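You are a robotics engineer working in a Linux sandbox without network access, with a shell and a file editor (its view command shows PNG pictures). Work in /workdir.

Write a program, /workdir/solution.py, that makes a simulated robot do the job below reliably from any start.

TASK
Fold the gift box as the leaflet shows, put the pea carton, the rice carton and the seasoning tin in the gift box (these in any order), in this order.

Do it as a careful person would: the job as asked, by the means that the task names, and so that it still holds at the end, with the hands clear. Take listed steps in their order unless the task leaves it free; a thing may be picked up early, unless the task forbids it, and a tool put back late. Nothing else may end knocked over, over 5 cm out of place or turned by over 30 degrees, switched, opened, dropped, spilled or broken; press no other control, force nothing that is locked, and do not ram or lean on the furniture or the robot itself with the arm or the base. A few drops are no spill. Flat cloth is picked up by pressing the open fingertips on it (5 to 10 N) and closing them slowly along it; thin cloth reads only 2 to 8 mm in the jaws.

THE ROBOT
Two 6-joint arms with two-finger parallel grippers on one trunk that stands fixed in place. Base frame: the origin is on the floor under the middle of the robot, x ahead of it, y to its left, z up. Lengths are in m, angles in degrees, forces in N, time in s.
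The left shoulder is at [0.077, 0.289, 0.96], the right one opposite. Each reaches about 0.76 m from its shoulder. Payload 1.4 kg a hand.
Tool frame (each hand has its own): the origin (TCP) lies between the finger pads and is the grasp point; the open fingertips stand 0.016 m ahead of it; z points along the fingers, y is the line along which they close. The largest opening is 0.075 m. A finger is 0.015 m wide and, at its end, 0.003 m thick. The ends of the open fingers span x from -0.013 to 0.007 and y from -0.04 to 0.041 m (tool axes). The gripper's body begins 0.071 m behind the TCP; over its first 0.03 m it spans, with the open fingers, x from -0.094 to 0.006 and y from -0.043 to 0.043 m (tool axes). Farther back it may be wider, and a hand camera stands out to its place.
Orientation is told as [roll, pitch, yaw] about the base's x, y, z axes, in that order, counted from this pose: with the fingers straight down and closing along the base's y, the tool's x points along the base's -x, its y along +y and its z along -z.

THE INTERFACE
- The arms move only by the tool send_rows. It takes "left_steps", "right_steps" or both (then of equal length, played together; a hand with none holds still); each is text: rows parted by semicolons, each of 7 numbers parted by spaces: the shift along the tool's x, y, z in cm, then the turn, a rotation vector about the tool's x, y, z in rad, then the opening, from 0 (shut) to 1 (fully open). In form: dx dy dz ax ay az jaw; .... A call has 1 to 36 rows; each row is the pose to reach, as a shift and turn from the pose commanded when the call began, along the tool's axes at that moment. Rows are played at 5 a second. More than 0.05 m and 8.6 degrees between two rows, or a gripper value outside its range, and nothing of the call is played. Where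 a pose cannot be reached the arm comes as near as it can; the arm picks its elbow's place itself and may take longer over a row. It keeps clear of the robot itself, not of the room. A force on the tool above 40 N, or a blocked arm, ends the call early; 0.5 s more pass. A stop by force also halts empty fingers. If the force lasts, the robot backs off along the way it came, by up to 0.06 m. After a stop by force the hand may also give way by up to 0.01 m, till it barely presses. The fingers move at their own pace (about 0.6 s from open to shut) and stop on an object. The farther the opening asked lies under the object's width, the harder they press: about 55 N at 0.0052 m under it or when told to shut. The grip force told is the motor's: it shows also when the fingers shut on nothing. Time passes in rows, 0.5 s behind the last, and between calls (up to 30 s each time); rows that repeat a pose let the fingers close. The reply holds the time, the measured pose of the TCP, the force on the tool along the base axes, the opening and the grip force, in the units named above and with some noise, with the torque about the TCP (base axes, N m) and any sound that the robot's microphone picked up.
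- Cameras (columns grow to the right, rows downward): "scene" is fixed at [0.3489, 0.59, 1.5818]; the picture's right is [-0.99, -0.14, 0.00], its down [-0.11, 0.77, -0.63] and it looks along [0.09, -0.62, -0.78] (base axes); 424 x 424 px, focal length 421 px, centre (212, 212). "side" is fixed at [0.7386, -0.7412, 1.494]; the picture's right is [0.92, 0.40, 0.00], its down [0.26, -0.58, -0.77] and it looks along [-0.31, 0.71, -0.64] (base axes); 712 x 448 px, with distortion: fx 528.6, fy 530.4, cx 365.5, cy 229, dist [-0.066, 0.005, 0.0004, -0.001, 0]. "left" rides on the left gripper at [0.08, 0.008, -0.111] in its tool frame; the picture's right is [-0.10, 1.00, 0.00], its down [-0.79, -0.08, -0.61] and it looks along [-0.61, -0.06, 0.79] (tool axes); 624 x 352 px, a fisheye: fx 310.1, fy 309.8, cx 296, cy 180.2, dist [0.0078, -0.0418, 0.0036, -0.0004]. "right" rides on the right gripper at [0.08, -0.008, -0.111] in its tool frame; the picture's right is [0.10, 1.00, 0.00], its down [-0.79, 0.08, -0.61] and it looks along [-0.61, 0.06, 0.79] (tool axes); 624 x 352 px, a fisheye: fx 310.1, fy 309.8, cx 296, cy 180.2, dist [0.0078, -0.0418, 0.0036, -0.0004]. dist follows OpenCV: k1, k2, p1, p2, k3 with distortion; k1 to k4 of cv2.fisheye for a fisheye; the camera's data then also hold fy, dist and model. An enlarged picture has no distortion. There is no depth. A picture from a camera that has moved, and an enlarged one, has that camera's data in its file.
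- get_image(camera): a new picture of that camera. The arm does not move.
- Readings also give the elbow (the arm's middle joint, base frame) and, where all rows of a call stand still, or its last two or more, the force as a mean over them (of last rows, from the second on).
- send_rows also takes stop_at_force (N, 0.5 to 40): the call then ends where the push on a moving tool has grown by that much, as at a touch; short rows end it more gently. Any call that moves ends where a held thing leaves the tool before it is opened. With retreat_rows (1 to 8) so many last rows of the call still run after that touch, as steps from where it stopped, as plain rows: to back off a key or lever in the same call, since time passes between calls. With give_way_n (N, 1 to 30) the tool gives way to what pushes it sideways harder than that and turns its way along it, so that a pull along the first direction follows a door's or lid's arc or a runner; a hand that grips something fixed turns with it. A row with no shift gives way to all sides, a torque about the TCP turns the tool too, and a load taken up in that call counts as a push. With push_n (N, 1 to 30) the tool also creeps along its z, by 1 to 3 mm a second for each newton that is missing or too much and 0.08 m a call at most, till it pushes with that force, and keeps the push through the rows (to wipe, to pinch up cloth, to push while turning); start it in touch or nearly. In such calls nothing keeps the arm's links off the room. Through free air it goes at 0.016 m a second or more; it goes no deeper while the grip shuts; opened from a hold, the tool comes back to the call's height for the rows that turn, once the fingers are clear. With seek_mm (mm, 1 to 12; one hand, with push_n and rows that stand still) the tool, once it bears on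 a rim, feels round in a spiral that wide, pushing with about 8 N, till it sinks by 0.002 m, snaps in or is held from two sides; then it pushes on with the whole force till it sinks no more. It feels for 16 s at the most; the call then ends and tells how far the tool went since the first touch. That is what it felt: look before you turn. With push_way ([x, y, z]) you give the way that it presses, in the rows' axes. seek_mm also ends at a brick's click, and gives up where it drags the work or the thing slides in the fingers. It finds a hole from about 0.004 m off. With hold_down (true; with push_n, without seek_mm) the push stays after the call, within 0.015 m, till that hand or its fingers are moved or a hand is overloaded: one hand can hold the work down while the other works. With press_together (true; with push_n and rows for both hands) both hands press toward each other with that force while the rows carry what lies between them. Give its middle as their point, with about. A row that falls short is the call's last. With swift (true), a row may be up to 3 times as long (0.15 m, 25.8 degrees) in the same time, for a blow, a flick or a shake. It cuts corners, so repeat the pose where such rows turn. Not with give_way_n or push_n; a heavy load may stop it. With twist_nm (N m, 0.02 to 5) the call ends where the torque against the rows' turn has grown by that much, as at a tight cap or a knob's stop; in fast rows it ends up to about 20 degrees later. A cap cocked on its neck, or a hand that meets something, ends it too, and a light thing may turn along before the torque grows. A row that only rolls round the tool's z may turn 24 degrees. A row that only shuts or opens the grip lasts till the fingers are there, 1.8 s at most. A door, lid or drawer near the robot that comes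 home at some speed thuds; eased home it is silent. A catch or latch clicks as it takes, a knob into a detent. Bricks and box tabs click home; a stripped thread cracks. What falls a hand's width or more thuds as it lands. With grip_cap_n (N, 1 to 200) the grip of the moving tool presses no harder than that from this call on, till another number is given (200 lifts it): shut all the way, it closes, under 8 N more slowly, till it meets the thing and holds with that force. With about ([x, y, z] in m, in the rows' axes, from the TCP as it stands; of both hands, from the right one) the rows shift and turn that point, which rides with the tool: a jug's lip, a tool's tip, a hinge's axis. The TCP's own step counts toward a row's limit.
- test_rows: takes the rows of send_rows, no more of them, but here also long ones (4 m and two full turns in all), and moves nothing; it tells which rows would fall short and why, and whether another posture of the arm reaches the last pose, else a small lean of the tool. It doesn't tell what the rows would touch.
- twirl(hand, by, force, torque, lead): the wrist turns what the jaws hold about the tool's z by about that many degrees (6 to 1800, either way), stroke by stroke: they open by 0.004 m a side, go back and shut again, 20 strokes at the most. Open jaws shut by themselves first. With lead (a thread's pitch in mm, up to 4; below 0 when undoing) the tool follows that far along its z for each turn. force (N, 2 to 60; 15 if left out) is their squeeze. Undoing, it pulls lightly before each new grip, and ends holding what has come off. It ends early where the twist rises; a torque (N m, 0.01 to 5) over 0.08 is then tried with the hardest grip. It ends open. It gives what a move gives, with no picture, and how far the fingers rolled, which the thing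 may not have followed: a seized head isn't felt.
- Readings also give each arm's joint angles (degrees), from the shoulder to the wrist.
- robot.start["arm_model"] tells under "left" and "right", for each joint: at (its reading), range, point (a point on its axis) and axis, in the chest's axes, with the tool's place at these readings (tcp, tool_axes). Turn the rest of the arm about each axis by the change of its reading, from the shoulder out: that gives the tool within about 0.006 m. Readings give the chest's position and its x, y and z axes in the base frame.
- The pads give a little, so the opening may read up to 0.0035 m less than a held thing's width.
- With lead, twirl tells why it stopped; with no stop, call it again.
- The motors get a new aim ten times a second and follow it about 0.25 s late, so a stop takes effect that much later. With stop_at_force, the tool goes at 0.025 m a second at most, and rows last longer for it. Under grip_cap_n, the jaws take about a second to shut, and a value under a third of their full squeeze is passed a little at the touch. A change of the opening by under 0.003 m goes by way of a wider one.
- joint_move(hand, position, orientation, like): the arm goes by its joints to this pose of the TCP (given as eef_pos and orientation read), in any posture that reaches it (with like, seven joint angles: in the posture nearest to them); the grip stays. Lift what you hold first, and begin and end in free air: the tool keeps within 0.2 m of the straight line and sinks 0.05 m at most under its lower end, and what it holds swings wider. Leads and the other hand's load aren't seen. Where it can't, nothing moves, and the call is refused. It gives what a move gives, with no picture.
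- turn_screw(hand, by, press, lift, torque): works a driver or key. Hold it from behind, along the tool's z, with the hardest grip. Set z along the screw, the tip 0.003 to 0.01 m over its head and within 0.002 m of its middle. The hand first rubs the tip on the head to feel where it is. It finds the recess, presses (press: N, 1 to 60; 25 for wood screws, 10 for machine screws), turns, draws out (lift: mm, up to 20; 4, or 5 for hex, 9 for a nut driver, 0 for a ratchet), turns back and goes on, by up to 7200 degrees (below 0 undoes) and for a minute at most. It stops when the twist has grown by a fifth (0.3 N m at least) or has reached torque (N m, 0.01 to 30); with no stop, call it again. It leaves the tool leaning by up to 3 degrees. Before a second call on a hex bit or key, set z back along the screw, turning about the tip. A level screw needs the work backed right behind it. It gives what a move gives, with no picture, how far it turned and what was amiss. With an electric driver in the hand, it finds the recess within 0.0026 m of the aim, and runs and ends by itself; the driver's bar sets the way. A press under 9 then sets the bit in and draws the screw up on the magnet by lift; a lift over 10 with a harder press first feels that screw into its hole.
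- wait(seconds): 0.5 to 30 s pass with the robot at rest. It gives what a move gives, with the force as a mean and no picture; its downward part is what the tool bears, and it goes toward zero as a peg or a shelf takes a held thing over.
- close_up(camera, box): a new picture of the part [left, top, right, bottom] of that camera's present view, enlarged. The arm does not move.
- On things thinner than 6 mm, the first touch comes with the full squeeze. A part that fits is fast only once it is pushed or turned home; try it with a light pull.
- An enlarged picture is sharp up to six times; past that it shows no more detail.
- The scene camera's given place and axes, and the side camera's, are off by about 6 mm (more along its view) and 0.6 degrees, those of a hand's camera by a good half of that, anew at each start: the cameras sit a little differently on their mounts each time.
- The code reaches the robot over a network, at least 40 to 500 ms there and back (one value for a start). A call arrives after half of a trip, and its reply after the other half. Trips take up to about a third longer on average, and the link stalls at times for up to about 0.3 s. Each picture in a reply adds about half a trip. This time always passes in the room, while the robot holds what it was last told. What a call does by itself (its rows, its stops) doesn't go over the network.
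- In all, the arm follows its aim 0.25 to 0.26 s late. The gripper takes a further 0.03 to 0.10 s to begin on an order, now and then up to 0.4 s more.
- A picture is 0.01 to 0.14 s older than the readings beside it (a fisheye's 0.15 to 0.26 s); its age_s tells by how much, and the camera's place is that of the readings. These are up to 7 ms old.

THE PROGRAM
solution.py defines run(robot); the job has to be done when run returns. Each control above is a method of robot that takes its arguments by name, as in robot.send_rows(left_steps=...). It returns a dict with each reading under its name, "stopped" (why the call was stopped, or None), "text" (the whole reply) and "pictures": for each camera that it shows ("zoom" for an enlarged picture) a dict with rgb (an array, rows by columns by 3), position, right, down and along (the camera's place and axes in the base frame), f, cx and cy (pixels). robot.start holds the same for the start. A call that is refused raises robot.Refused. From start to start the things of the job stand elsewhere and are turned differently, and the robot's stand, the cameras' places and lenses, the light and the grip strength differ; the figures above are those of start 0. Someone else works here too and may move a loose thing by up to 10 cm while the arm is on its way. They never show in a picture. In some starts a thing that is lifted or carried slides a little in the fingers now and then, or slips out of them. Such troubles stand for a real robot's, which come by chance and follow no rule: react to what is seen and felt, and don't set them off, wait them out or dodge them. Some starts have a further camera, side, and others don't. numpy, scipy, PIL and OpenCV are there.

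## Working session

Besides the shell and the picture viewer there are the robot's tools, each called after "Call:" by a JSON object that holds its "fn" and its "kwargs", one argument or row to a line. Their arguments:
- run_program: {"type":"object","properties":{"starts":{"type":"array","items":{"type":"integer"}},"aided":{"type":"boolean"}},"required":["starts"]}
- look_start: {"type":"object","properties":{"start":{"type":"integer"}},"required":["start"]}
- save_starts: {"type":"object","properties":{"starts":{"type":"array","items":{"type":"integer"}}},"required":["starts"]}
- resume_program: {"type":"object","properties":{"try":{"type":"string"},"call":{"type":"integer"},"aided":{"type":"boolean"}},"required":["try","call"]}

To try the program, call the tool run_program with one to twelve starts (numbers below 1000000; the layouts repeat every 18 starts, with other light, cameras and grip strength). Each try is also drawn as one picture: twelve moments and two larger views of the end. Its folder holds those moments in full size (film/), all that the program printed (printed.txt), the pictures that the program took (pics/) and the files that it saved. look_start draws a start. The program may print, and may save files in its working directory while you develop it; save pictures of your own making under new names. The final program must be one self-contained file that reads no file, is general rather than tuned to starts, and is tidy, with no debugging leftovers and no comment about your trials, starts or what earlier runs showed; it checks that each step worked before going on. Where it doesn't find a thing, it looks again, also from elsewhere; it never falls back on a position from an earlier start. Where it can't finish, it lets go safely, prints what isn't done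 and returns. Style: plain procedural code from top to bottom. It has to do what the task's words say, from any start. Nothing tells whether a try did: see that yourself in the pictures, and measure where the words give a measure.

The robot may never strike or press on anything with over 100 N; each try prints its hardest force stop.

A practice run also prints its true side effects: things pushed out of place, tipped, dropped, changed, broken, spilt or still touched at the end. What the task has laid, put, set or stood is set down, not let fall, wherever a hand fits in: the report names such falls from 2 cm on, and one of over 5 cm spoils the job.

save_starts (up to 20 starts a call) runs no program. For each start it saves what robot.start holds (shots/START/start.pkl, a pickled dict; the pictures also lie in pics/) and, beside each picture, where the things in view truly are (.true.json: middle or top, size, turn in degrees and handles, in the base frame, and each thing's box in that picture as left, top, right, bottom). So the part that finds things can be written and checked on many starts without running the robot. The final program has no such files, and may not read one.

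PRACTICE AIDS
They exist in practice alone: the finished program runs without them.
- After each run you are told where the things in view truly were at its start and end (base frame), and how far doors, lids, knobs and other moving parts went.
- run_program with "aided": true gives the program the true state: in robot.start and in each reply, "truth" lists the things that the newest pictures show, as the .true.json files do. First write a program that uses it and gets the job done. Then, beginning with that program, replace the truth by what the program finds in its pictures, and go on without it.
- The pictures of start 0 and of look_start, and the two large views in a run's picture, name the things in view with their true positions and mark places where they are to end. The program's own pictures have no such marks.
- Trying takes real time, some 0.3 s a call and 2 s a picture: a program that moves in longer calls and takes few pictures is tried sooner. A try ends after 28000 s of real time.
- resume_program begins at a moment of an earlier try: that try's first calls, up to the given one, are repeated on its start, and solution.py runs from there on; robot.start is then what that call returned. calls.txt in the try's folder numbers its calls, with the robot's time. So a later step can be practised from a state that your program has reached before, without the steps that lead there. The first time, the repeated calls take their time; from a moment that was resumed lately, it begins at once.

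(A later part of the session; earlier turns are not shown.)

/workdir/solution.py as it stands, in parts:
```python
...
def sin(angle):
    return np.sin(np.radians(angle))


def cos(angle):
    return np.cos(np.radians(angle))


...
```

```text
start 82: the program ran to its end; ended at 841 s after 425 calls; force stops 0; side effects: none; picture: runs/070_start82/film.png
truly, at the start (base frame, m): gift box middle [0.432, 0.185, 0.741], turned -105.0 degrees; pea carton middle [0.536, -0.172, 0.772], turned -31.0 degrees; gift box inside top [0.436, 0.184, 0.743], turned -105.0 degrees; rice carton middle [0.493, -0.243, 0.772], turned -31.0 degrees; seasoning tin middle [0.415, -0.148, 0.772], turned -121.0 degrees; gift box right front ear middle [0.304, 0.074, 0.741], turned to 0.0 degrees (shut 90.0, open 0.0); gift box front wall middle [0.339, 0.21, 0.741], turned to 0.0 degrees (shut 90.0, open 0.0); gift box right outer wall middle [0.396, 0.05, 0.741], turned to 0.0 degrees (shut 90.0, open 0.0); gift box right wall top middle [0.388, 0.021, 0.741], turned to 0.0 degrees (shut 90.0, open 0.0); gift box right inner wall middle [0.38, -0.007, 0.741], turned to 0.0 degrees (shut 90.0, open 0.0); gift box left front ear middle [0.377, 0.346, 0.741], turned to 0.0 degrees (shut 90.0, open 0.0); gift box right back ear middle [0.486, 0.025, 0.741], turned to 0.0 degrees (shut 90.0, open 0.0); gift box back wall middle [0.524, 0.161, 0.741], turned to 0.0 degrees (shut 90.0, open 0.0); gift box left outer wall middle [0.468, 0.321, 0.741], turned to 0.0 degrees (shut 90.0, open 0.0); gift box left wall top middle [0.476, 0.35, 0.741], turned to 0.0 degrees (shut 90.0, open 0.0); gift box left inner wall middle [0.484, 0.378, 0.741], turned to 0.0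 degrees (shut 90.0, open 0.0)
truly, at the end (base frame, m): gift box middle [0.412, 0.082, 0.741], turned 150.0 degrees; pea carton middle [0.463, 0.043, 0.765], turned 60.0 degrees; gift box inside top [0.41, 0.078, 0.743], turned 150.0 degrees; rice carton middle [0.36, 0.107, 0.765], turned 59.0 degrees; seasoning tin middle [0.422, 0.082, 0.765], turned -69.0 degrees; maple board middle [0.473, -0.183, 0.745], turned -121.0 degrees; gift box right front ear middle [0.336, 0.17, 0.767], turned to 89.6 degrees (shut 90.0, open 0.0); gift box right wall top middle [0.317, 0.137, 0.795], turned to 83.8 degrees (shut 90.0, open 0.0); gift box right outer wall middle [0.314, 0.139, 0.768], turned to 89.5 degrees (shut 90.0, open 0.0); gift box right inner wall middle [0.32, 0.135, 0.769], turned to 95.4 degrees (shut 90.0, open 0.0); gift box front wall middle [0.447, 0.142, 0.768], turned to 89.8 degrees (shut 90.0, open 0.0); gift box right back ear middle [0.298, 0.104, 0.767], turned to 89.6 degrees (shut 90.0, open 0.0); gift box back wall middle [0.377, 0.022, 0.768], turned to 90.5 degrees (shut 90.0, open 0.0); gift box left back ear middle [0.488, -0.006, 0.767], turned to 89.6 degrees (shut 90.0, open 0.0); gift box left wall top middle [0.507, 0.027, 0.795], turned to 87.0 degrees (shut 90.0, open 0.0); gift box left inner wall middle [0.504, 0.028, 0.769], turned to 92.2 degrees (shut 90.0, open 0.0)
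truly, parts that move: gift box right front ear turns from 90 (shut) to 0 (open) degrees: 0 at the start, -9.8 to 148.6 on the way, 89.6 at the end; gift box front wall turns from 90 (shut) to 0 (open) degrees: 0 at the start, -0.1 to 141 on the way, 89.8 at the end; gift box right outer wall turns from 90 (shut) to 0 (open) degrees: 0 at the start, -1.9 to 90.6 on the way, 89.5 at the end; gift box right wall top turns from 90 (shut) to 0 (open) degrees: 0 at the start, 0 to 99.7 on the way, 83.8 at the end; gift box right inner wall turns from 90 (shut) to 0 (open) degrees: 0 at the start, 0 to 110.4 on the way, 95.4 at the end; gift box left front ear turns from 90 (shut) to 0 (open) degrees: 0 at the start, -9.8 to 150.2 on the way, 89.6 at the end; gift box right back ear turns from 90 (shut) to 0 (open) degrees: 0 at the start, -48.9 to 144 on the way, 89.6 at the end; gift box back wall turns from 90 (shut) to 0 (open) degrees: 0 at the start, 0 to 153.6 on the way, 90.5 at the end
```

```bash
cd /workdir; md5sum solution.py; ls runs/070_start82; head -3 runs/070_start82/calls.txt | cut -c1-200; for d in runs/070_*; do echo "$d printed=$(wc -c < $d/printed.txt) click=$(grep -o click $d/calls.txt | wc -l) left=$(grep -c 'left the tool' $d/calls.txt) thud=$(grep -c thud $d/calls.txt)"; done; python3 - <<'E'
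import numpy as np
D = {73: ((349,74,-34), (401,42,55), (303,112,54), (356,70)), 74: ((343,115,-37), (388,73,54), (288,136,51), (346,106)),
75: ((345,126,149), (394,91,-121), (295,157,-121), (353,123)), 76: ((347,81,143), (398,45,54), (307,115,54), (343,81)),
77: ((408,76,145), (457,38,55), (362,109,55), (419,88)), 78: ((348,75,-37), (398,41,-127), (301,115,-127), (340,77)),
79: ((406,73,-35), (455,39,-124), (360,108,-125), (403,75)), 80: ((346,79,144), (395,43,54), (301,117,55), (348,74)),
81: ((346,81,-34), (396,46,-124), (305,113,-123), (347,84)), 82: ((412,82,150), (463,43,60), (360,107,59), (422,82))}
R = lambda a: np.array([[np.cos(np.radians(a)), -np.sin(np.radians(a))], [np.sin(np.radians(a)), np.cos(np.radians(a))]])
for k, (b, *g) in D.items():
    out = []
    for t in g:
        P = (np.array([(x, y) for x in (-47.5, 47.5) for y in (-22, 22)]) @ R(t[2]).T if len(t) == 3 else 25 * np.array([R(a)[0] for a in range(0, 360, 10)])) + t[:2]
        m = np.abs((P - b[:2]) @ R(b[2])).max(0); out.append((round(105 - m[0]), round(67.5 - m[1])))
    print(k, 'clearance to end / long wall, mm:', out)
E
python3 - <<'E'
import cv2, glob, numpy as np
ims = []
for d in sorted(glob.glob('/workdir/runs/070_*')):
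    f = sorted(glob.glob(d + '/pics/*_right.png'))[-1]; im = cv2.imread(f)[0:300, 100:500].copy()
    cv2.putText(im, d[-2:], (5, 25), 0, 0.9, (0, 255, 255), 2); ims.append(im)
ims += [0 * ims[0]] * 2
cv2.imwrite('/workdir/v.png', np.vstack([np.hstack(ims[i:i + 4]) for i in (0, 4, 8)]))
E
```

```text
fd18c9f4efc997c55369885c2de1dd58  solution.py
calls.txt
film
film.png
pics
printed.txt
solution.py
1 1.5 s wait
2 2.0 s get_image
3 3.0 s get_image
runs/070_start73 printed=0 click=0 left=0 thud=0
runs/070_start74 printed=0 click=0 left=0 thud=0
runs/070_start75 printed=0 click=0 left=0 thud=0
runs/070_start76 printed=0 click=0 left=0 thud=0
runs/070_start77 printed=0 click=0 left=0 thud=0
runs/070_start78 printed=0 click=0 left=0 thud=0
runs/070_start79 printed=0 click=0 left=0 thud=0
runs/070_start80 printed=0 click=0 left=0 thud=0
runs/070_start81 printed=0 click=0 left=0 thud=0
runs/070_start82 printed=0 click=0 left=0 thud=0
73 clearance to end / long wall, mm: [(21, 17), (22, 13), (72, 42)]
74 clearance to end / long wall, mm: [(21, 13), (25, 3), (72, 37)]
75 clearance to end / long wall, mm: [(23, 15), (24, 19), (72, 41)]
76 clearance to end / long wall, mm: [(20, 18), (30, 17), (77, 40)]
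77 clearance to end / long wall, mm: [(21, 17), (26, 19), (78, 26)]
78 clearance to end / long wall, mm: [(23, 17), (21, 16), (72, 39)]
79 clearance to end / long wall, mm: [(23, 19), (25, 18), (76, 43)]
80 clearance to end / long wall, mm: [(22, 20), (23, 15), (76, 40)]
81 clearance to end / long wall, mm: [(22, 19), (30, 16), (79, 40)]
82 clearance to end / long wall, mm: [(19, 12), (25, 15), (71, 38)]
```

View /workdir/v.png

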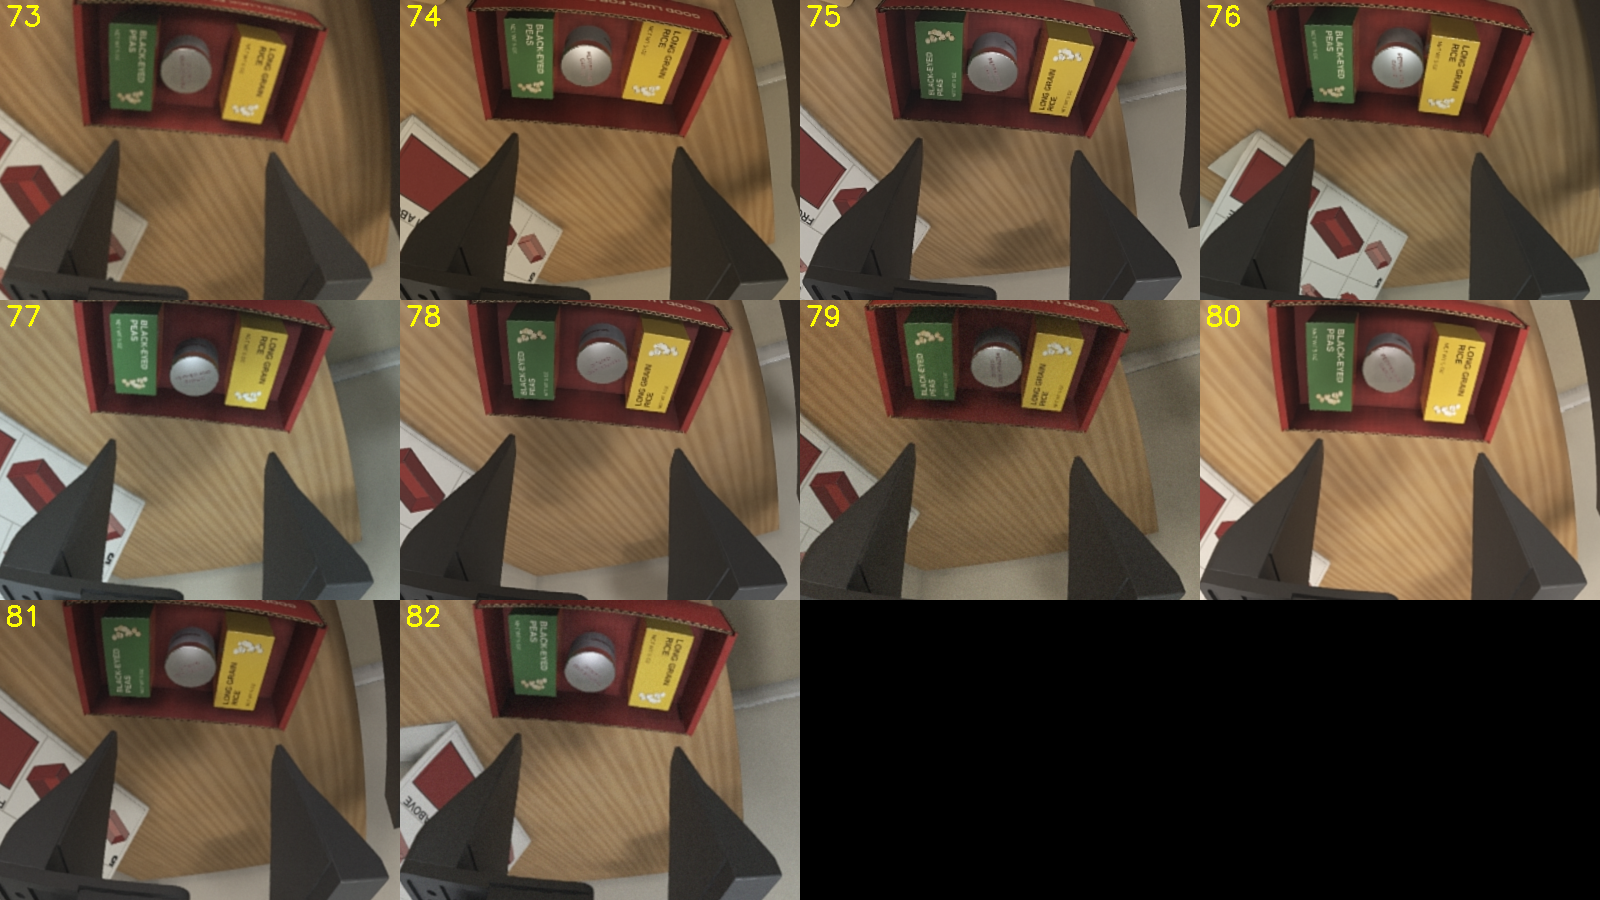

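Call:
{"fn": "run_program", "kwargs": {
  "starts": [83,84,85,86,87,88,89,90]
}}

```text
start 83: the program ran to its end; ended at 840 s after 475 calls; force stops 3, the hardest at 40 N; side effects: none; picture: runs/071_start83/film.png
truly, at the start (base frame, m): gift box middle [0.455, 0.202, 0.741], turned -99.0 degrees; pea carton middle [0.445, -0.312, 0.772], turned 178.0 degrees; gift box inside top [0.459, 0.201, 0.743], turned -99.0 degrees; rice carton middle [0.448, -0.228, 0.772], turned 178.0 degrees; seasoning tin middle [0.563, -0.274, 0.772], turned 88.0 degrees; gift box right front ear middle [0.34, 0.077, 0.741], turned to 0.0 degrees (shut 90.0, open 0.0); gift box front wall middle [0.36, 0.216, 0.741], turned to 0.0 degrees (shut 90.0, open 0.0); gift box right outer wall middle [0.433, 0.064, 0.741], turned to 0.0 degrees (shut 90.0, open 0.0); gift box right wall top middle [0.429, 0.034, 0.741], turned to 0.0 degrees (shut 90.0, open 0.0); gift box right inner wall middle [0.424, 0.005, 0.741], turned to 0.0 degrees (shut 90.0, open 0.0); gift box right back ear middle [0.527, 0.049, 0.741], turned to 0.0 degrees (shut 90.0, open 0.0); gift box back wall middle [0.549, 0.187, 0.741], turned to 0.0 degrees (shut 90.0, open 0.0); gift box left front ear middle [0.383, 0.355, 0.741], turned to 0.0 degrees (shut 90.0, open 0.0); gift box left outer wall middle [0.476, 0.34, 0.741], turned to 0.0 degrees (shut 90.0, open 0.0); gift box left wall top middle [0.48, 0.37, 0.741], turned to 0.0 degrees (shut 90.0, open 0.0); gift box left inner wall middle [0.485, 0.399, 0.741], turned to 0.0 degrees (shut 90.0, open 0.0)
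truly, at the end (base frame, m): gift box middle [0.348, 0.083, 0.741], turned 145.0 degrees; pea carton middle [0.395, 0.047, 0.765], turned -125.0 degrees; gift box inside top [0.345, 0.08, 0.743], turned 145.0 degrees; rice carton middle [0.304, 0.114, 0.765], turned -124.0 degrees; seasoning tin middle [0.348, 0.085, 0.773], turned 62.0 degrees; maple board middle [0.495, -0.272, 0.745], turned 88.0 degrees; gift box right front ear middle [0.279, 0.177, 0.766], turned to 89.6 degrees (shut 90.0, open 0.0); gift box right wall top middle [0.257, 0.146, 0.795], turned to 88.5 degrees (shut 90.0, open 0.0); gift box right outer wall middle [0.255, 0.148, 0.768], turned to 89.5 degrees (shut 90.0, open 0.0); gift box right inner wall middle [0.261, 0.144, 0.769], turned to 90.7 degrees (shut 90.0, open 0.0); gift box front wall middle [0.387, 0.139, 0.768], turned to 91.3 degrees (shut 90.0, open 0.0); gift box left back ear middle [0.415, -0.012, 0.767], turned to 89.6 degrees (shut 90.0, open 0.0); gift box left wall top middle [0.438, 0.019, 0.795], turned to 90.0 degrees (shut 90.0, open 0.0); gift box back wall middle [0.308, 0.026, 0.768], turned to 88.9 degrees (shut 90.0, open 0.0); gift box right back ear middle [0.235, 0.115, 0.767], turned to 89.6 degrees (shut 90.0, open 0.0); gift box left outer wall middle [0.44, 0.017, 0.768], turned to 89.5 degrees (shut 90.0, open 0.0)
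truly, parts that move: gift box right front ear turns from 90 (shut) to 0 (open) degrees: 0 at the start, -3.7 to 159.9 on the way, 89.6 at the end; gift box front wall turns from 90 (shut) to 0 (open) degrees: 0 at the start, 0 to 137.3 on the way, 91.3 at the end; gift box right outer wall turns from 90 (shut) to 0 (open) degrees: 0 at the start, -1.9 to 90.5 on the way, 89.5 at the end; gift box right wall top turns from 90 (shut) to 0 (open) degrees: 0 at the start, -0.1 to 98.9 on the way, 88.5 at the end; gift box right inner wall turns from 90 (shut) to 0 (open) degrees: 0 at the start, 0 to 111.6 on the way, 90.7 at the end; gift box right back ear turns from 90 (shut) to 0 (open) degrees: 0 at the start, -63.4 to 147.9 on the way, 89.6 at the end; gift box back wall turns from 90 (shut) to 0 (open) degrees: 0 at the start, 0 to 158 on the way, 88.9 at the end; gift box left front ear turns from 90 (shut) to 0 (open) degrees: 0 at the start, -3.7 to 149.7 on the way, 89.6 at the end

start 84: the program ran to its end; ended at 782 s after 499 calls; force stops 0; side effects: none; picture: runs/071_start84/film.png
truly, at the start (base frame, m): gift box middle [0.493, 0.263, 0.741], turned -70.0 degrees; pea carton middle [0.513, -0.199, 0.772], turned -61.0 degrees; gift box inside top [0.497, 0.265, 0.743], turned -70.0 degrees; rice carton middle [0.44, -0.24, 0.772], turned -61.0 degrees; seasoning tin middle [0.42, -0.118, 0.772], turned -151.0 degrees; gift box front wall middle [0.403, 0.231, 0.741], turned to 0.0 degrees (shut 90.0, open 0.0); gift box right front ear middle [0.451, 0.099, 0.741], turned to 0.0 degrees (shut 90.0, open 0.0); gift box right outer wall middle [0.54, 0.131, 0.741], turned to 0.0 degrees (shut 90.0, open 0.0); gift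 box left front ear middle [0.357, 0.364, 0.741], turned to 0.0 degrees (shut 90.0, open 0.0); gift box right wall top middle [0.55, 0.103, 0.741], turned to 0.0 degrees (shut 90.0, open 0.0); gift box right inner wall middle [0.56, 0.076, 0.741], turned to 0.0 degrees (shut 90.0, open 0.0); gift box left outer wall middle [0.446, 0.395, 0.741], turned to 0.0 degrees (shut 90.0, open 0.0); gift box left wall top middle [0.436, 0.423, 0.741], turned to 0.0 degrees (shut 90.0, open 0.0); gift box back wall middle [0.583, 0.295, 0.741], turned to 0.0 degrees (shut 90.0, open 0.0); gift box right back ear middle [0.629, 0.163, 0.741], turned to 0.0 degrees (shut 90.0, open 0.0); maple board middle [0.453, -0.178, 0.745], turned -151.0 degrees
truly, at the end (base frame, m): gift box middle [0.395, 0.109, 0.741], turned -36.0 degrees; pea carton middle [0.442, 0.073, 0.765], turned 54.0 degrees; gift box inside top [0.397, 0.112, 0.743], turned -36.0 degrees; rice carton middle [0.349, 0.151, 0.765], turned 53.0 degrees; seasoning tin middle [0.397, 0.102, 0.765], turned -124.0 degrees; maple board middle [0.453, -0.178, 0.745], turned -151.0 degrees; gift box left back ear middle [0.328, 0.204, 0.766], turned to 89.6 degrees (shut 90.0, open 0.0); gift box left wall top middle [0.306, 0.173, 0.795], turned to 86.8 degrees (shut 90.0, open 0.0); gift box left outer wall middle [0.303, 0.175, 0.768], turned to 89.5 degrees (shut 90.0, open 0.0); gift box left inner wall middle [0.309, 0.171, 0.769], turned to 92.4 degrees (shut 90.0, open 0.0); gift box back wall middle [0.435, 0.164, 0.768], turned to 91.3 degrees (shut 90.0, open 0.0); gift box right front ear middle [0.463, 0.014, 0.766], turned to 89.6 degrees (shut 90.0, open 0.0); gift box front wall middle [0.355, 0.053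, 0.768], turned to 90.7 degrees (shut 90.0, open 0.0); gift box right wall top middle [0.485, 0.045, 0.795], turned to 87.9 degrees (shut 90.0, open 0.0); gift box right outer wall middle [0.487, 0.043, 0.768], turned to 89.5 degrees (shut 90.0, open 0.0); gift box right inner wall middle [0.482, 0.047, 0.769], turned to 91.3 degrees (shut 90.0, open 0.0)
truly, parts that move: gift box front wall turns from 90 (shut) to 0 (open) degrees: 0 at the start, -0.1 to 158.9 on the way, 90.7 at the end; gift box right front ear turns from 90 (shut) to 0 (open) degrees: 0 at the start, -65.8 to 148.7 on the way, 89.6 at the end; gift box right outer wall turns from 90 (shut) to 0 (open) degrees: 0 at the start, 0 to 90.5 on the way, 89.5 at the end; gift box left front ear turns from 90 (shut) to 0 (open) degrees: 0 at the start, -65.8 to 147.6 on the way, 89.6 at the end; gift box right wall top turns from 90 (shut) to 0 (open) degrees: 0 at the start, 0 to 99.3 on the way, 87.9 at the end; gift box right inner wall turns from 90 (shut) to 0 (open) degrees: 0 at the start, 0 to 110.4 on the way, 91.3 at the end; gift box left outer wall turns from 90 (shut) to 0 (open) degrees: 0 at the start, -1.7 to 90.5 on the way, 89.5 at the end; gift box left wall top turns from 90 (shut) to 0 (open) degrees: 0 at the start, -0.1 to 99.7 on the way, 86.8 at the end

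start 85: the program ran to its end; ended at 714 s after 488 calls; force stops 0; side effects: none; picture: runs/071_start85/film.png
truly, at the start (base frame, m): gift box middle [0.354, 0.178, 0.741], turned -82.0 degrees; pea carton middle [0.576, -0.327, 0.772], turned -66.0 degrees; gift box inside top [0.358, 0.178, 0.743], turned -82.0 degrees; rice carton middle [0.5, -0.362, 0.772], turned -66.0 degrees; seasoning tin middle [0.49, -0.239, 0.772], turned -156.0 degrees; gift box right front ear middle [0.28, 0.025, 0.741], turned to 0.0 degrees (shut 90.0, open 0.0); gift box right outer wall middle [0.374, 0.039, 0.741], turned to 0.0 degrees (shut 90.0, open 0.0); gift box front wall middle [0.26, 0.165, 0.741], turned to 0.0 degrees (shut 90.0, open 0.0); gift box right wall top middle [0.378, 0.009, 0.741], turned to 0.0 degrees (shut 90.0, open 0.0); gift box right inner wall middle [0.382, -0.02, 0.741], turned to 0.0 degrees (shut 90.0, open 0.0); gift box right back ear middle [0.467, 0.051, 0.741], turned to 0.0 degrees (shut 90.0, open 0.0); gift box back wall middle [0.449, 0.191, 0.741], turned to 0.0 degrees (shut 90.0, open 0.0); gift box left front ear middle [0.242, 0.304, 0.741], turned to 0.0 degrees (shut 90.0, open 0.0); gift box left outer wall middle [0.335, 0.316, 0.741], turned to 0.0 degrees (shut 90.0, open 0.0); gift box left wall top middle [0.331, 0.346, 0.741], turned to 0.0 degrees (shut 90.0, open 0.0); gift box left back ear middle [0.429, 0.33, 0.741], turned to 0.0 degrees (shut 90.0, open 0.0)
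truly, at the end (base frame, m): gift box middle [0.349, 0.077, 0.741], turned -36.0 degrees; pea carton middle [0.397, 0.039, 0.765], turned 54.0 degrees; gift box inside top [0.352, 0.08, 0.743], turned -36.0 degrees; rice carton middle [0.305, 0.116, 0.765], turned 54.0 degrees; seasoning tin middle [0.353, 0.073, 0.765], turned 96.0 degrees; maple board middle [0.518, -0.301, 0.745], turned -156.0 degrees; gift box left back ear middle [0.283, 0.173, 0.768], turned to 89.6 degrees (shut 90.0, open 0.0); gift box left wall top middle [0.26, 0.142, 0.795], turned to 87.8 degrees (shut 90.0, open 0.0); gift box left outer wall middle [0.257, 0.143, 0.768], turned to 89.5 degrees (shut 90.0, open 0.0); gift box left inner wall middle [0.263, 0.139, 0.769], turned to 91.4 degrees (shut 90.0, open 0.0); gift box right front ear middle [0.417, -0.018, 0.766], turned to 89.6 degrees (shut 90.0, open 0.0); gift box back wall middle [0.39, 0.134, 0.768], turned to 87.3 degrees (shut 90.0, open 0.0); gift box right wall top middle [0.439, 0.013, 0.795], turned to 88.3 degrees (shut 90.0, open 0.0); gift box front wall middle [0.309, 0.021, 0.768], turned to 90.7 degrees (shut 90.0, open 0.0); gift box right outer wall middle [0.442, 0.011, 0.768], turned to 89.5 degrees (shut 90.0, open 0.0); gift box right inner wall middle [0.436, 0.015, 0.769], turned to 90.9 degrees (shut 90.0, open 0.0)
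truly, parts that move: gift box right front ear turns from 90 (shut) to 0 (open) degrees: 0 at the start, -47.1 to 157.6 on the way, 89.6 at the end; gift box right outer wall turns from 90 (shut) to 0 (open) degrees: 0 at the start, 0 to 90.5 on the way, 89.5 at the end; gift box front wall turns from 90 (shut) to 0 (open) degrees: 0 at the start, 0 to 150.9 on the way, 90.7 at the end; gift box right wall top turns from 90 (shut) to 0 (open) degrees: 0 at the start, -0.1 to 99.7 on the way, 88.3 at the end; gift box right inner wall turns from 90 (shut) to 0 (open) degrees: 0 at the start, -0.1 to 105.9 on the way, 90.9 at the end; gift box right back ear turns from 90 (shut) to 0 (open) degrees: 0 at the start, -7.1 to 147.9 on the way, 89.6 at the end; gift box back wall turns from 90 (shut) to 0 (open) degrees: 0 at the start, 0 to 139.8 on the way, 87.3 at the end; gift box left front ear turns from 90 (shut) to 0 (open) degrees: 0 at the start, -41.3 to 147.7 on the way, 89.6 at the end

start 86: the program ran to its end; ended at 663 s after 453 calls; force stops 0; side effects: none; picture: runs/071_start86/film.png
truly, at the start (base frame, m): gift box middle [0.41, 0.142, 0.741], turned -94.0 degrees; pea carton middle [0.53, -0.313, 0.772], turned -153.0 degrees; gift box inside top [0.414, 0.142, 0.743], turned -94.0 degrees; rice carton middle [0.492, -0.238, 0.772], turned -153.0 degrees; seasoning tin middle [0.615, -0.223, 0.772], turned 117.0 degrees; gift box right front ear middle [0.306, 0.008, 0.741], turned to 0.0 degrees (shut 90.0, open 0.0); gift box front wall middle [0.314, 0.149, 0.741], turned to 0.0 degrees (shut 90.0, open 0.0); gift box right outer wall middle [0.401, 0.003, 0.741], turned to 0.0 degrees (shut 90.0, open 0.0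); gift box right wall top middle [0.399, -0.027, 0.741], turned to 0.0 degrees (shut 90.0, open 0.0); gift box right inner wall middle [0.397, -0.056, 0.741], turned to 0.0 degrees (shut 90.0, open 0.0); gift box left front ear middle [0.325, 0.289, 0.741], turned to 0.0 degrees (shut 90.0, open 0.0); gift box right back ear middle [0.495, -0.004, 0.741], turned to 0.0 degrees (shut 90.0, open 0.0); gift box back wall middle [0.505, 0.136, 0.741], turned to 0.0 degrees (shut 90.0, open 0.0); gift box left outer wall middle [0.419, 0.282, 0.741], turned to 0.0 degrees (shut 90.0, open 0.0); gift box left wall top middle [0.421, 0.312, 0.741], turned to 0.0 degrees (shut 90.0, open 0.0); gift box left inner wall middle [0.423, 0.341, 0.741], turned to 0.0 degrees (shut 90.0, open 0.0)
truly, at the end (base frame, m): gift box middle [0.343, 0.081, 0.741], turned 144.0 degrees; pea carton middle [0.395, 0.046, 0.765], turned -126.0 degrees; gift box inside top [0.341, 0.078, 0.743], turned 144.0 degrees; rice carton middle [0.302, 0.119, 0.765], turned -127.0 degrees; seasoning tin middle [0.337, 0.084, 0.765], turned 83.0 degrees; maple board middle [0.554, -0.254, 0.745], turned 117.0 degrees; gift box right front ear middle [0.277, 0.176, 0.766], turned to 89.6 degrees (shut 90.0, open 0.0); gift box right wall top middle [0.254, 0.146, 0.795], turned to 86.6 degrees (shut 90.0, open 0.0); gift box right outer wall middle [0.252, 0.148, 0.768], turned to 89.5 degrees (shut 90.0, open 0.0); gift box right inner wall middle [0.257, 0.144, 0.769], turned to 92.6 degrees (shut 90.0, open 0.0); gift box front wall middle [0.384, 0.136, 0.768], turned to 91.4 degrees (shut 90.0, open 0.0); gift box left back ear middle [0.409, -0.016, 0.768], turned to 89.6 degrees (shut 90.0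, open 0.0); gift box left wall top middle [0.432, 0.016, 0.795], turned to 84.9 degrees (shut 90.0, open 0.0); gift box back wall middle [0.302, 0.024, 0.768], turned to 87.6 degrees (shut 90.0, open 0.0); gift box right back ear middle [0.231, 0.114, 0.768], turned to 89.6 degrees (shut 90.0, open 0.0); gift box left outer wall middle [0.435, 0.014, 0.768], turned to 89.5 degrees (shut 90.0, open 0.0)
truly, parts that move: gift box right front ear turns from 90 (shut) to 0 (open) degrees: 0 at the start, -2.9 to 154 on the way, 89.6 at the end; gift box front wall turns from 90 (shut) to 0 (open) degrees: 0 at the start, 0 to 136.7 on the way, 91.4 at the end; gift box right outer wall turns from 90 (shut) to 0 (open) degrees: 0 at the start, -0.4 to 90.6 on the way, 89.5 at the end; gift box right wall top turns from 90 (shut) to 0 (open) degrees: 0 at the start, 0 to 99.5 on the way, 86.6 at the end; gift box right inner wall turns from 90 (shut) to 0 (open) degrees: 0 at the start, 0 to 110.9 on the way, 92.6 at the end; gift box left front ear turns from 90 (shut) to 0 (open) degrees: 0 at the start, -2.9 to 161.4 on the way, 89.6 at the end; gift box right back ear turns from 90 (shut) to 0 (open) degrees: 0 at the start, -69.1 to 149.8 on the way, 89.6 at the end; gift box back wall turns from 90 (shut) to 0 (open) degrees: 0 at the start, -0.2 to 159.9 on the way, 87.6 at the end

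start 87: the program ran to its end; ended at 819 s after 503 calls; force stops 0; side effects: none; picture: runs/071_start87/film.png
truly, at the start (base frame, m): gift box middle [0.433, 0.376, 0.741], turned -113.0 degrees; pea carton middle [0.482, -0.123, 0.772], turned -132.0 degrees; gift box inside top [0.436, 0.375, 0.743], turned -113.0 degrees; rice carton middle [0.42, -0.067, 0.772], turned -132.0 degrees; seasoning tin middle [0.528, -0.008, 0.772], turned 138.0 degrees; gift box right front ear middle [0.29, 0.285, 0.741], turned to 0.0 degrees (shut 90.0, open 0.0); gift box right outer wall middle [0.377, 0.248, 0.741], turned to 0.0 degrees (shut 90.0, open 0.0); gift box right wall top middle [0.365, 0.221, 0.741], turned to 0.0 degrees (shut 90.0, open 0.0); gift box right inner wall middle [0.354, 0.194, 0.741], turned to 0.0 degrees (shut 90.0, open 0.0); gift box front wall middle [0.345, 0.415, 0.741], turned to 0.0 degrees (shut 90.0, open 0.0); gift box right back ear middle [0.463, 0.21, 0.741], turned to 0.0 degrees (shut 90.0, open 0.0); gift box back wall middle [0.521, 0.338, 0.741], turned to 0.0 degrees (shut 90.0, open 0.0); gift box left front ear middle [0.402, 0.543, 0.741], turned to 0.0 degrees (shut 90.0, open 0.0); gift box left outer wall middle [0.488, 0.505, 0.741], turned to 0.0 degrees (shut 90.0, open 0.0); maple board middle [0.483, -0.059, 0.745], turned 138.0 degrees; gift box left wall top middle [0.5, 0.532, 0.741], turned to 0.0 degrees (shut 90.0, open 0.0)
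truly, at the end (base frame, m): gift box middle [0.348, 0.15, 0.741], turned 148.0 degrees; pea carton middle [0.406, 0.119, 0.765], turned -124.0 degrees; gift box inside top [0.346, 0.147, 0.743], turned 148.0 degrees; rice carton middle [0.303, 0.183, 0.765], turned -123.0 degrees; seasoning tin middle [0.357, 0.148, 0.765], turned -116.0 degrees; gift box right front ear middle [0.276, 0.242, 0.767], turned to 89.6 degrees (shut 90.0, open 0.0); gift box right wall top middle [0.255, 0.209, 0.795], turned to 88.2 degrees (shut 90.0, open 0.0); gift box front wall middle [0.385, 0.209, 0.768], turned to 89.7 degrees (shut 90.0, open 0.0); gift box right outer wall middle [0.252, 0.211, 0.768], turned to 89.5 degrees (shut 90.0, open 0.0); gift box right inner wall middle [0.258, 0.207, 0.769], turned to 91.0 degrees (shut 90.0, open 0.0); maple board middle [0.483, -0.059, 0.745], turned 138.0 degrees; gift box left front ear middle [0.461, 0.124, 0.767], turned to 89.6 degrees (shut 90.0, open 0.0); gift box back wall middle [0.31, 0.091, 0.768], turned to 88.0 degrees (shut 90.0, open 0.0); gift box left wall top middle [0.441, 0.091, 0.795], turned to 83.8 degrees (shut 90.0, open 0.0); gift box left inner wall middle [0.438, 0.093, 0.769], turned to 95.3 degrees (shut 90.0, open 0.0); gift box left outer wall middle [0.444, 0.089, 0.768], turned to 89.5 degrees (shut 90.0, open 0.0)
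truly, parts that move: gift box right front ear turns from 90 (shut) to 0 (open) degrees: 0 at the start, -2.7 to 149 on the way, 89.6 at the end; gift box right outer wall turns from 90 (shut) to 0 (open) degrees: 0 at the start, 0 to 90.7 on the way, 89.5 at the end; gift box right wall top turns from 90 (shut) to 0 (open) degrees: 0 at the start, 0 to 98.8 on the way, 88.2 at the end; gift box right inner wall turns from 90 (shut) to 0 (open) degrees: 0 at the start, 0 to 108.9 on the way, 91 at the end; gift box front wall turns from 90 (shut) to 0 (open) degrees: 0 at the start, 0 to 136.5 on the way, 89.7 at the end; gift box right back ear turns from 90 (shut) to 0 (open) degrees: 0 at the start, -60.7 to 148.1 on the way, 89.6 at the end; gift box back wall turns from 90 (shut) to 0 (open) degrees: 0 at the start, 0 to 157.2 on the way, 88 at the end; gift box left front ear turns from 90 (shut) to 0 (open) degrees: 0 at the start, -2.6 to 150.6 on the way, 89.6 at the end

start 88: the program ran to its end; ended at 818 s after 583 calls; force stops 0; side effects: none; picture: runs/071_start88/film.png
truly, at the start (base frame, m): gift box middle [0.3, 0.203, 0.741], turned -109.0 degrees; pea carton middle [0.536, -0.197, 0.772], turned -79.0 degrees; gift box inside top [0.304, 0.201, 0.743], turned -109.0 degrees; rice carton middle [0.453, -0.213, 0.772], turned -79.0 degrees; seasoning tin middle [0.473, -0.091, 0.772], turned -169.0 degrees; gift box right outer wall middle [0.254, 0.07, 0.741], turned to 0.0 degrees (shut 90.0, open 0.0); gift box back wall middle [0.391, 0.171, 0.741], turned to 0.0 degrees (shut 90.0, open 0.0); gift box right back ear middle [0.343, 0.039, 0.741], turned to 0.0 degrees (shut 90.0, open 0.0); gift box right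 wall top middle [0.244, 0.042, 0.741], turned to 0.0 degrees (shut 90.0, open 0.0); gift box front wall middle [0.21, 0.234, 0.741], turned to 0.0 degrees (shut 90.0, open 0.0); gift box right inner wall middle [0.234, 0.015, 0.741], turned to 0.0 degrees (shut 90.0, open 0.0); gift box right front ear middle [0.165, 0.101, 0.741], turned to 0.0 degrees (shut 90.0, open 0.0); gift box left outer wall middle [0.347, 0.335, 0.741], turned to 0.0 degrees (shut 90.0, open 0.0); gift box left back ear middle [0.436, 0.304, 0.741], turned to 0.0 degrees (shut 90.0, open 0.0); gift box left wall top middle [0.357, 0.363, 0.741], turned to 0.0 degrees (shut 90.0, open 0.0); gift box left front ear middle [0.258, 0.367, 0.741], turned to 0.0 degrees (shut 90.0, open 0.0)
truly, at the end (base frame, m): gift box middle [0.346, 0.112, 0.741], turned 147.0 degrees; pea carton middle [0.397, 0.076, 0.765], turned -123.0 degrees; gift box inside top [0.344, 0.108, 0.743], turned 147.0 degrees; rice carton middle [0.298, 0.144, 0.765], turned -123.0 degrees; seasoning tin middle [0.354, 0.114, 0.765], turned 77.0 degrees; maple board middle [0.486, -0.158, 0.745], turned -169.0 degrees; gift box right wall top middle [0.253, 0.172, 0.795], turned to 86.1 degrees (shut 90.0, open 0.0); gift box front wall middle [0.384, 0.17, 0.768], turned to 89.7 degrees (shut 90.0, open 0.0); gift box right outer wall middle [0.251, 0.173, 0.768], turned to 89.5 degrees (shut 90.0, open 0.0); gift box right inner wall middle [0.257, 0.17, 0.769], turned to 93.1 degrees (shut 90.0, open 0.0); gift box right back ear middle [0.232, 0.139, 0.768], turned to 89.6 degrees (shut 90.0, open 0.0); leaflet middle [0.651, 0.262, 0.873], turned -95.0 degrees; gift box left back ear middle [0.417, 0.019, 0.768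], turned to 89.6 degrees (shut 90.0, open 0.0); gift box back wall middle [0.308, 0.053, 0.768], turned to 88.2 degrees (shut 90.0, open 0.0); gift box left wall top middle [0.439, 0.052, 0.795], turned to 85.6 degrees (shut 90.0, open 0.0); gift box left front ear middle [0.459, 0.084, 0.767], turned to 89.6 degrees (shut 90.0, open 0.0)
truly, parts that move: gift box right outer wall turns from 90 (shut) to 0 (open) degrees: 0 at the start, 0 to 90.6 on the way, 89.5 at the end; gift box back wall turns from 90 (shut) to 0 (open) degrees: 0 at the start, -0.2 to 151.9 on the way, 88.2 at the end; gift box right back ear turns from 90 (shut) to 0 (open) degrees: 0 at the start, -42 to 146.2 on the way, 89.6 at the end; gift box right wall top turns from 90 (shut) to 0 (open) degrees: 0 at the start, 0 to 99.8 on the way, 86.1 at the end; gift box front wall turns from 90 (shut) to 0 (open) degrees: 0 at the start, 0 to 139.8 on the way, 89.7 at the end; gift box right inner wall turns from 90 (shut) to 0 (open) degrees: 0 at the start, 0 to 108.7 on the way, 93.1 at the end; gift box right front ear turns from 90 (shut) to 0 (open) degrees: 0 at the start, -7.1 to 153 on the way, 89.6 at the end; gift box left outer wall turns from 90 (shut) to 0 (open) degrees: 0 at the start, 0 to 90.6 on the way, 89.5 at the end

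start 89: the program ran to its end; ended at 654 s after 444 calls; force stops 0; side effects: none; picture: runs/071_start89/film.png
truly, at the start (base frame, m): gift box middle [0.411, 0.215, 0.741], turned -118.0 degrees; pea carton middle [0.328, -0.114, 0.772], turned 72.0 degrees; gift box inside top [0.414, 0.213, 0.743], turned -118.0 degrees; rice carton middle [0.408, -0.14, 0.772], turned 72.0 degrees; seasoning tin middle [0.332, -0.237, 0.772], turned -18.0 degrees; gift box front wall middle [0.326, 0.259, 0.741], turned to 0.0 degrees (shut 90.0, open 0.0); gift box right front ear middle [0.262, 0.134, 0.741], turned to 0.0 degrees (shut 90.0, open 0.0); gift box right outer wall middle [0.346, 0.091, 0.741], turned to 0.0 degrees (shut 90.0, open 0.0); gift box right wall top middle [0.332, 0.065, 0.741], turned to 0.0 degrees (shut 90.0, open 0.0); gift box back wall middle [0.495, 0.171, 0.741], turned to 0.0 degrees (shut 90.0, open 0.0); gift box right inner wall middle [0.318, 0.039, 0.741], turned to 0.0 degrees (shut 90.0, open 0.0); gift box left front ear middle [0.392, 0.383, 0.741], turned to 0.0 degrees (shut 90.0, open 0.0); gift box right back ear middle [0.429, 0.047, 0.741], turned to 0.0 degrees (shut 90.0, open 0.0); gift box left outer wall middle [0.476, 0.339, 0.741], turned to 0.0 degrees (shut 90.0, open 0.0); maple board middle [0.353, -0.172, 0.745], turned -18.0 degrees; gift box left wall top middle [0.489, 0.366, 0.741], turned to 0.0 degrees (shut 90.0, open 0.0)
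truly, at the end (base frame, m): gift box middle [0.342, 0.096, 0.741], turned 150.0 degrees; pea carton middle [0.395, 0.067, 0.765], turned 60.0 degrees; gift box inside top [0.34, 0.092, 0.743], turned 150.0 degrees; rice carton middle [0.293, 0.13, 0.765], turned 59.0 degrees; seasoning tin middle [0.348, 0.098, 0.765], turned 39.0 degrees; maple board middle [0.353, -0.172, 0.745], turned -18.0 degrees; gift box right front ear middle [0.265, 0.183, 0.767], turned to 89.6 degrees (shut 90.0, open 0.0); gift box right wall top middle [0.246, 0.15, 0.795], turned to 87.0 degrees (shut 90.0, open 0.0); gift box front wall middle [0.376, 0.156, 0.768], turned to 89.7 degrees (shut 90.0, open 0.0); gift box right outer wall middle [0.243, 0.152, 0.768], turned to 89.5 degrees (shut 90.0, open 0.0); gift box right inner wall middle [0.249, 0.148, 0.769], turned to 92.2 degrees (shut 90.0, open 0.0); gift box left back ear middle [0.418, 0.007, 0.768], turned to 89.6 degrees (shut 90.0, open 0.0); gift box right back ear middle [0.227, 0.116, 0.768], turned to 89.6 degrees (shut 90.0, open 0.0); gift box back wall middle [0.307, 0.035, 0.768], turned to 88.3 degrees (shut 90.0, open 0.0); gift box left wall top middle [0.438, 0.041, 0.795], turned to 86.0 degrees (shut 90.0, open 0.0); gift box left outer wall middle [0.441, 0.039, 0.768], turned to 89.5 degrees (shut 90.0, open 0.0)
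truly, parts that move: gift box front wall turns from 90 (shut) to 0 (open) degrees: 0 at the start, 0 to 138.7 on the way, 89.7 at the end; gift box right front ear turns from 90 (shut) to 0 (open) degrees: 0 at the start, -5.8 to 147.2 on the way, 89.6 at the end; gift box right outer wall turns from 90 (shut) to 0 (open) degrees: 0 at the start, -0.3 to 90.6 on the way, 89.5 at the end; gift box right wall top turns from 90 (shut) to 0 (open) degrees: 0 at the start, -0.2 to 99.3 on the way, 87 at the end; gift box back wall turns from 90 (shut) to 0 (open) degrees: 0 at the start, 0 to 156.8 on the way, 88.3 at the end; gift box right inner wall turns from 90 (shut) to 0 (open) degrees: 0 at the start, -0.1 to 111.3 on the way, 92.2 at the end; gift box left front ear turns from 90 (shut) to 0 (open) degrees: 0 at the start, -5.8 to 145.3 on the way, 89.6 at the end; gift box right back ear turns from 90 (shut) to 0 (open) degrees: 0 at the start, -59.6 to 141.8 on the way, 89.6 at the end

start 90: the program ran to its end; ended at 790 s after 478 calls; force stops 1, the hardest at 40 N; side effects: none; picture: runs/071_start90/film.png
truly, at the start (base frame, m): gift box middle [0.394, 0.172, 0.741], turned 131.0 degrees; pea carton middle [0.487, -0.289, 0.772], turned -124.0 degrees; gift box inside top [0.391, 0.169, 0.743], turned 131.0 degrees; rice carton middle [0.418, -0.242, 0.772], turned -124.0 degrees; seasoning tin middle [0.518, -0.17, 0.772], turned 146.0 degrees; gift box back wall middle [0.322, 0.109, 0.741], turned to 0.0 degrees (shut 90.0, open 0.0); gift box right back ear middle [0.231, 0.216, 0.741], turned to 0.0 degrees (shut 90.0, open 0.0); gift box left back ear middle [0.416, 0.004, 0.741], turned to 0.0 degrees (shut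 90.0, open 0.0); gift box right outer wall middle [0.302, 0.277, 0.741], turned to 0.0 degrees (shut 90.0, open 0.0); gift box left outer wall middle [0.486, 0.066, 0.741], turned to 0.0 degrees (shut 90.0, open 0.0); gift box right wall top middle [0.283, 0.3, 0.741], turned to 0.0 degrees (shut 90.0, open 0.0); gift box front wall middle [0.466, 0.235, 0.741], turned to 0.0 degrees (shut 90.0, open 0.0); gift box left wall top middle [0.506, 0.044, 0.741], turned to 0.0 degrees (shut 90.0, open 0.0); gift box right inner wall middle [0.263, 0.322, 0.741], turned to 0.0 degrees (shut 90.0, open 0.0); gift box left inner wall middle [0.525, 0.022, 0.741], turned to 0.0 degrees (shut 90.0, open 0.0); gift box right front ear middle [0.373, 0.34, 0.741], turned to 0.0 degrees (shut 90.0, open 0.0)
truly, at the end (base frame, m): gift box middle [0.349, 0.07, 0.741], turned 143.0 degrees; pea carton middle [0.398, 0.029, 0.765], turned -127.0 degrees; gift box inside top [0.347, 0.066, 0.743], turned 143.0 degrees; rice carton middle [0.31, 0.099, 0.765], turned -127.0 degrees; seasoning tin middle [0.345, 0.067, 0.765], turned -17.0 degrees; maple board middle [0.479, -0.226, 0.745], turned 146.0 degrees; gift box right front ear middle [0.284, 0.166, 0.766], turned to 89.6 degrees (shut 90.0, open 0.0); gift box left back ear middle [0.413, -0.028, 0.769], turned to 89.6 degrees (shut 90.0, open 0.0); gift box right wall top middle [0.261, 0.136, 0.795], turned to 89.8 degrees (shut 90.0, open 0.0); gift box right outer wall middle [0.258, 0.138, 0.768], turned to 89.5 degrees (shut 90.0, open 0.0); gift box right inner wall middle [0.264, 0.133, 0.768], turned to 89.4 degrees (shut 90.0, open 0.0); gift box left wall top middle [0.437, 0.003, 0.795], turned to 87.9 degrees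 (shut 90.0, open 0.0); gift box front wall middle [0.39, 0.124, 0.768], turned to 91.3 degrees (shut 90.0, open 0.0); gift box back wall middle [0.307, 0.013, 0.768], turned to 86.4 degrees (shut 90.0, open 0.0); gift box left outer wall middle [0.44, 0.002, 0.768], turned to 89.5 degrees (shut 90.0, open 0.0); gift box left inner wall middle [0.434, 0.006, 0.769], turned to 91.3 degrees (shut 90.0, open 0.0)
truly, parts that move: gift box back wall turns from 90 (shut) to 0 (open) degrees: 0 at the start, 0 to 151.5 on the way, 86.4 at the end; gift box right back ear turns from 90 (shut) to 0 (open) degrees: 0 at the start, -41.7 to 148.8 on the way, 89.6 at the end; gift box left back ear turns from 90 (shut) to 0 (open) degrees: 0 at the start, -49 to 158.3 on the way, 89.6 at the end; gift box right outer wall turns from 90 (shut) to 0 (open) degrees: 0 at the start, 0 to 90.5 on the way, 89.5 at the end; gift box left outer wall turns from 90 (shut) to 0 (open) degrees: 0 at the start, 0 to 90.7 on the way, 89.5 at the end; gift box right wall top turns from 90 (shut) to 0 (open) degrees: 0 at the start, -0.2 to 99.6 on the way, 89.8 at the end; gift box front wall turns from 90 (shut) to 0 (open) degrees: 0 at the start, 0 to 139.9 on the way, 91.3 at the end; gift box left wall top turns from 90 (shut) to 0 (open) degrees: 0 at the start, 0 to 90.1 on the way, 87.9 at the end
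```

```bash
cd /workdir && md5sum solution.py final_070.py && ls runs | tail -12 && ls runs/071_start83 runs/071_start83/pics | tail -30 && cat runs/071_start83/printed.txt | tail
```

```text
fd18c9f4efc997c55369885c2de1dd58  solution.py
fd18c9f4efc997c55369885c2de1dd58  final_070.py
070_start79
070_start80
070_start81
070_start82
071_start83
071_start84
071_start85
071_start86
071_start87
071_start88
071_start89
071_start90
419_right.json
419_right.png
423_left.json
423_left.png
438_right.json
438_right.png
442_right.json
442_right.png
450_right.json
450_right.png
461_right.json
461_right.png
464_right.json
464_right.png
473_right.json
473_right.png
484_right.json
484_right.png
487_right.json
487_right.png
495_right.json
495_right.png
505_right.json
505_right.png
514_right.json
514_right.png
525_right.json
525_right.png
527_right.json
527_right.png
```

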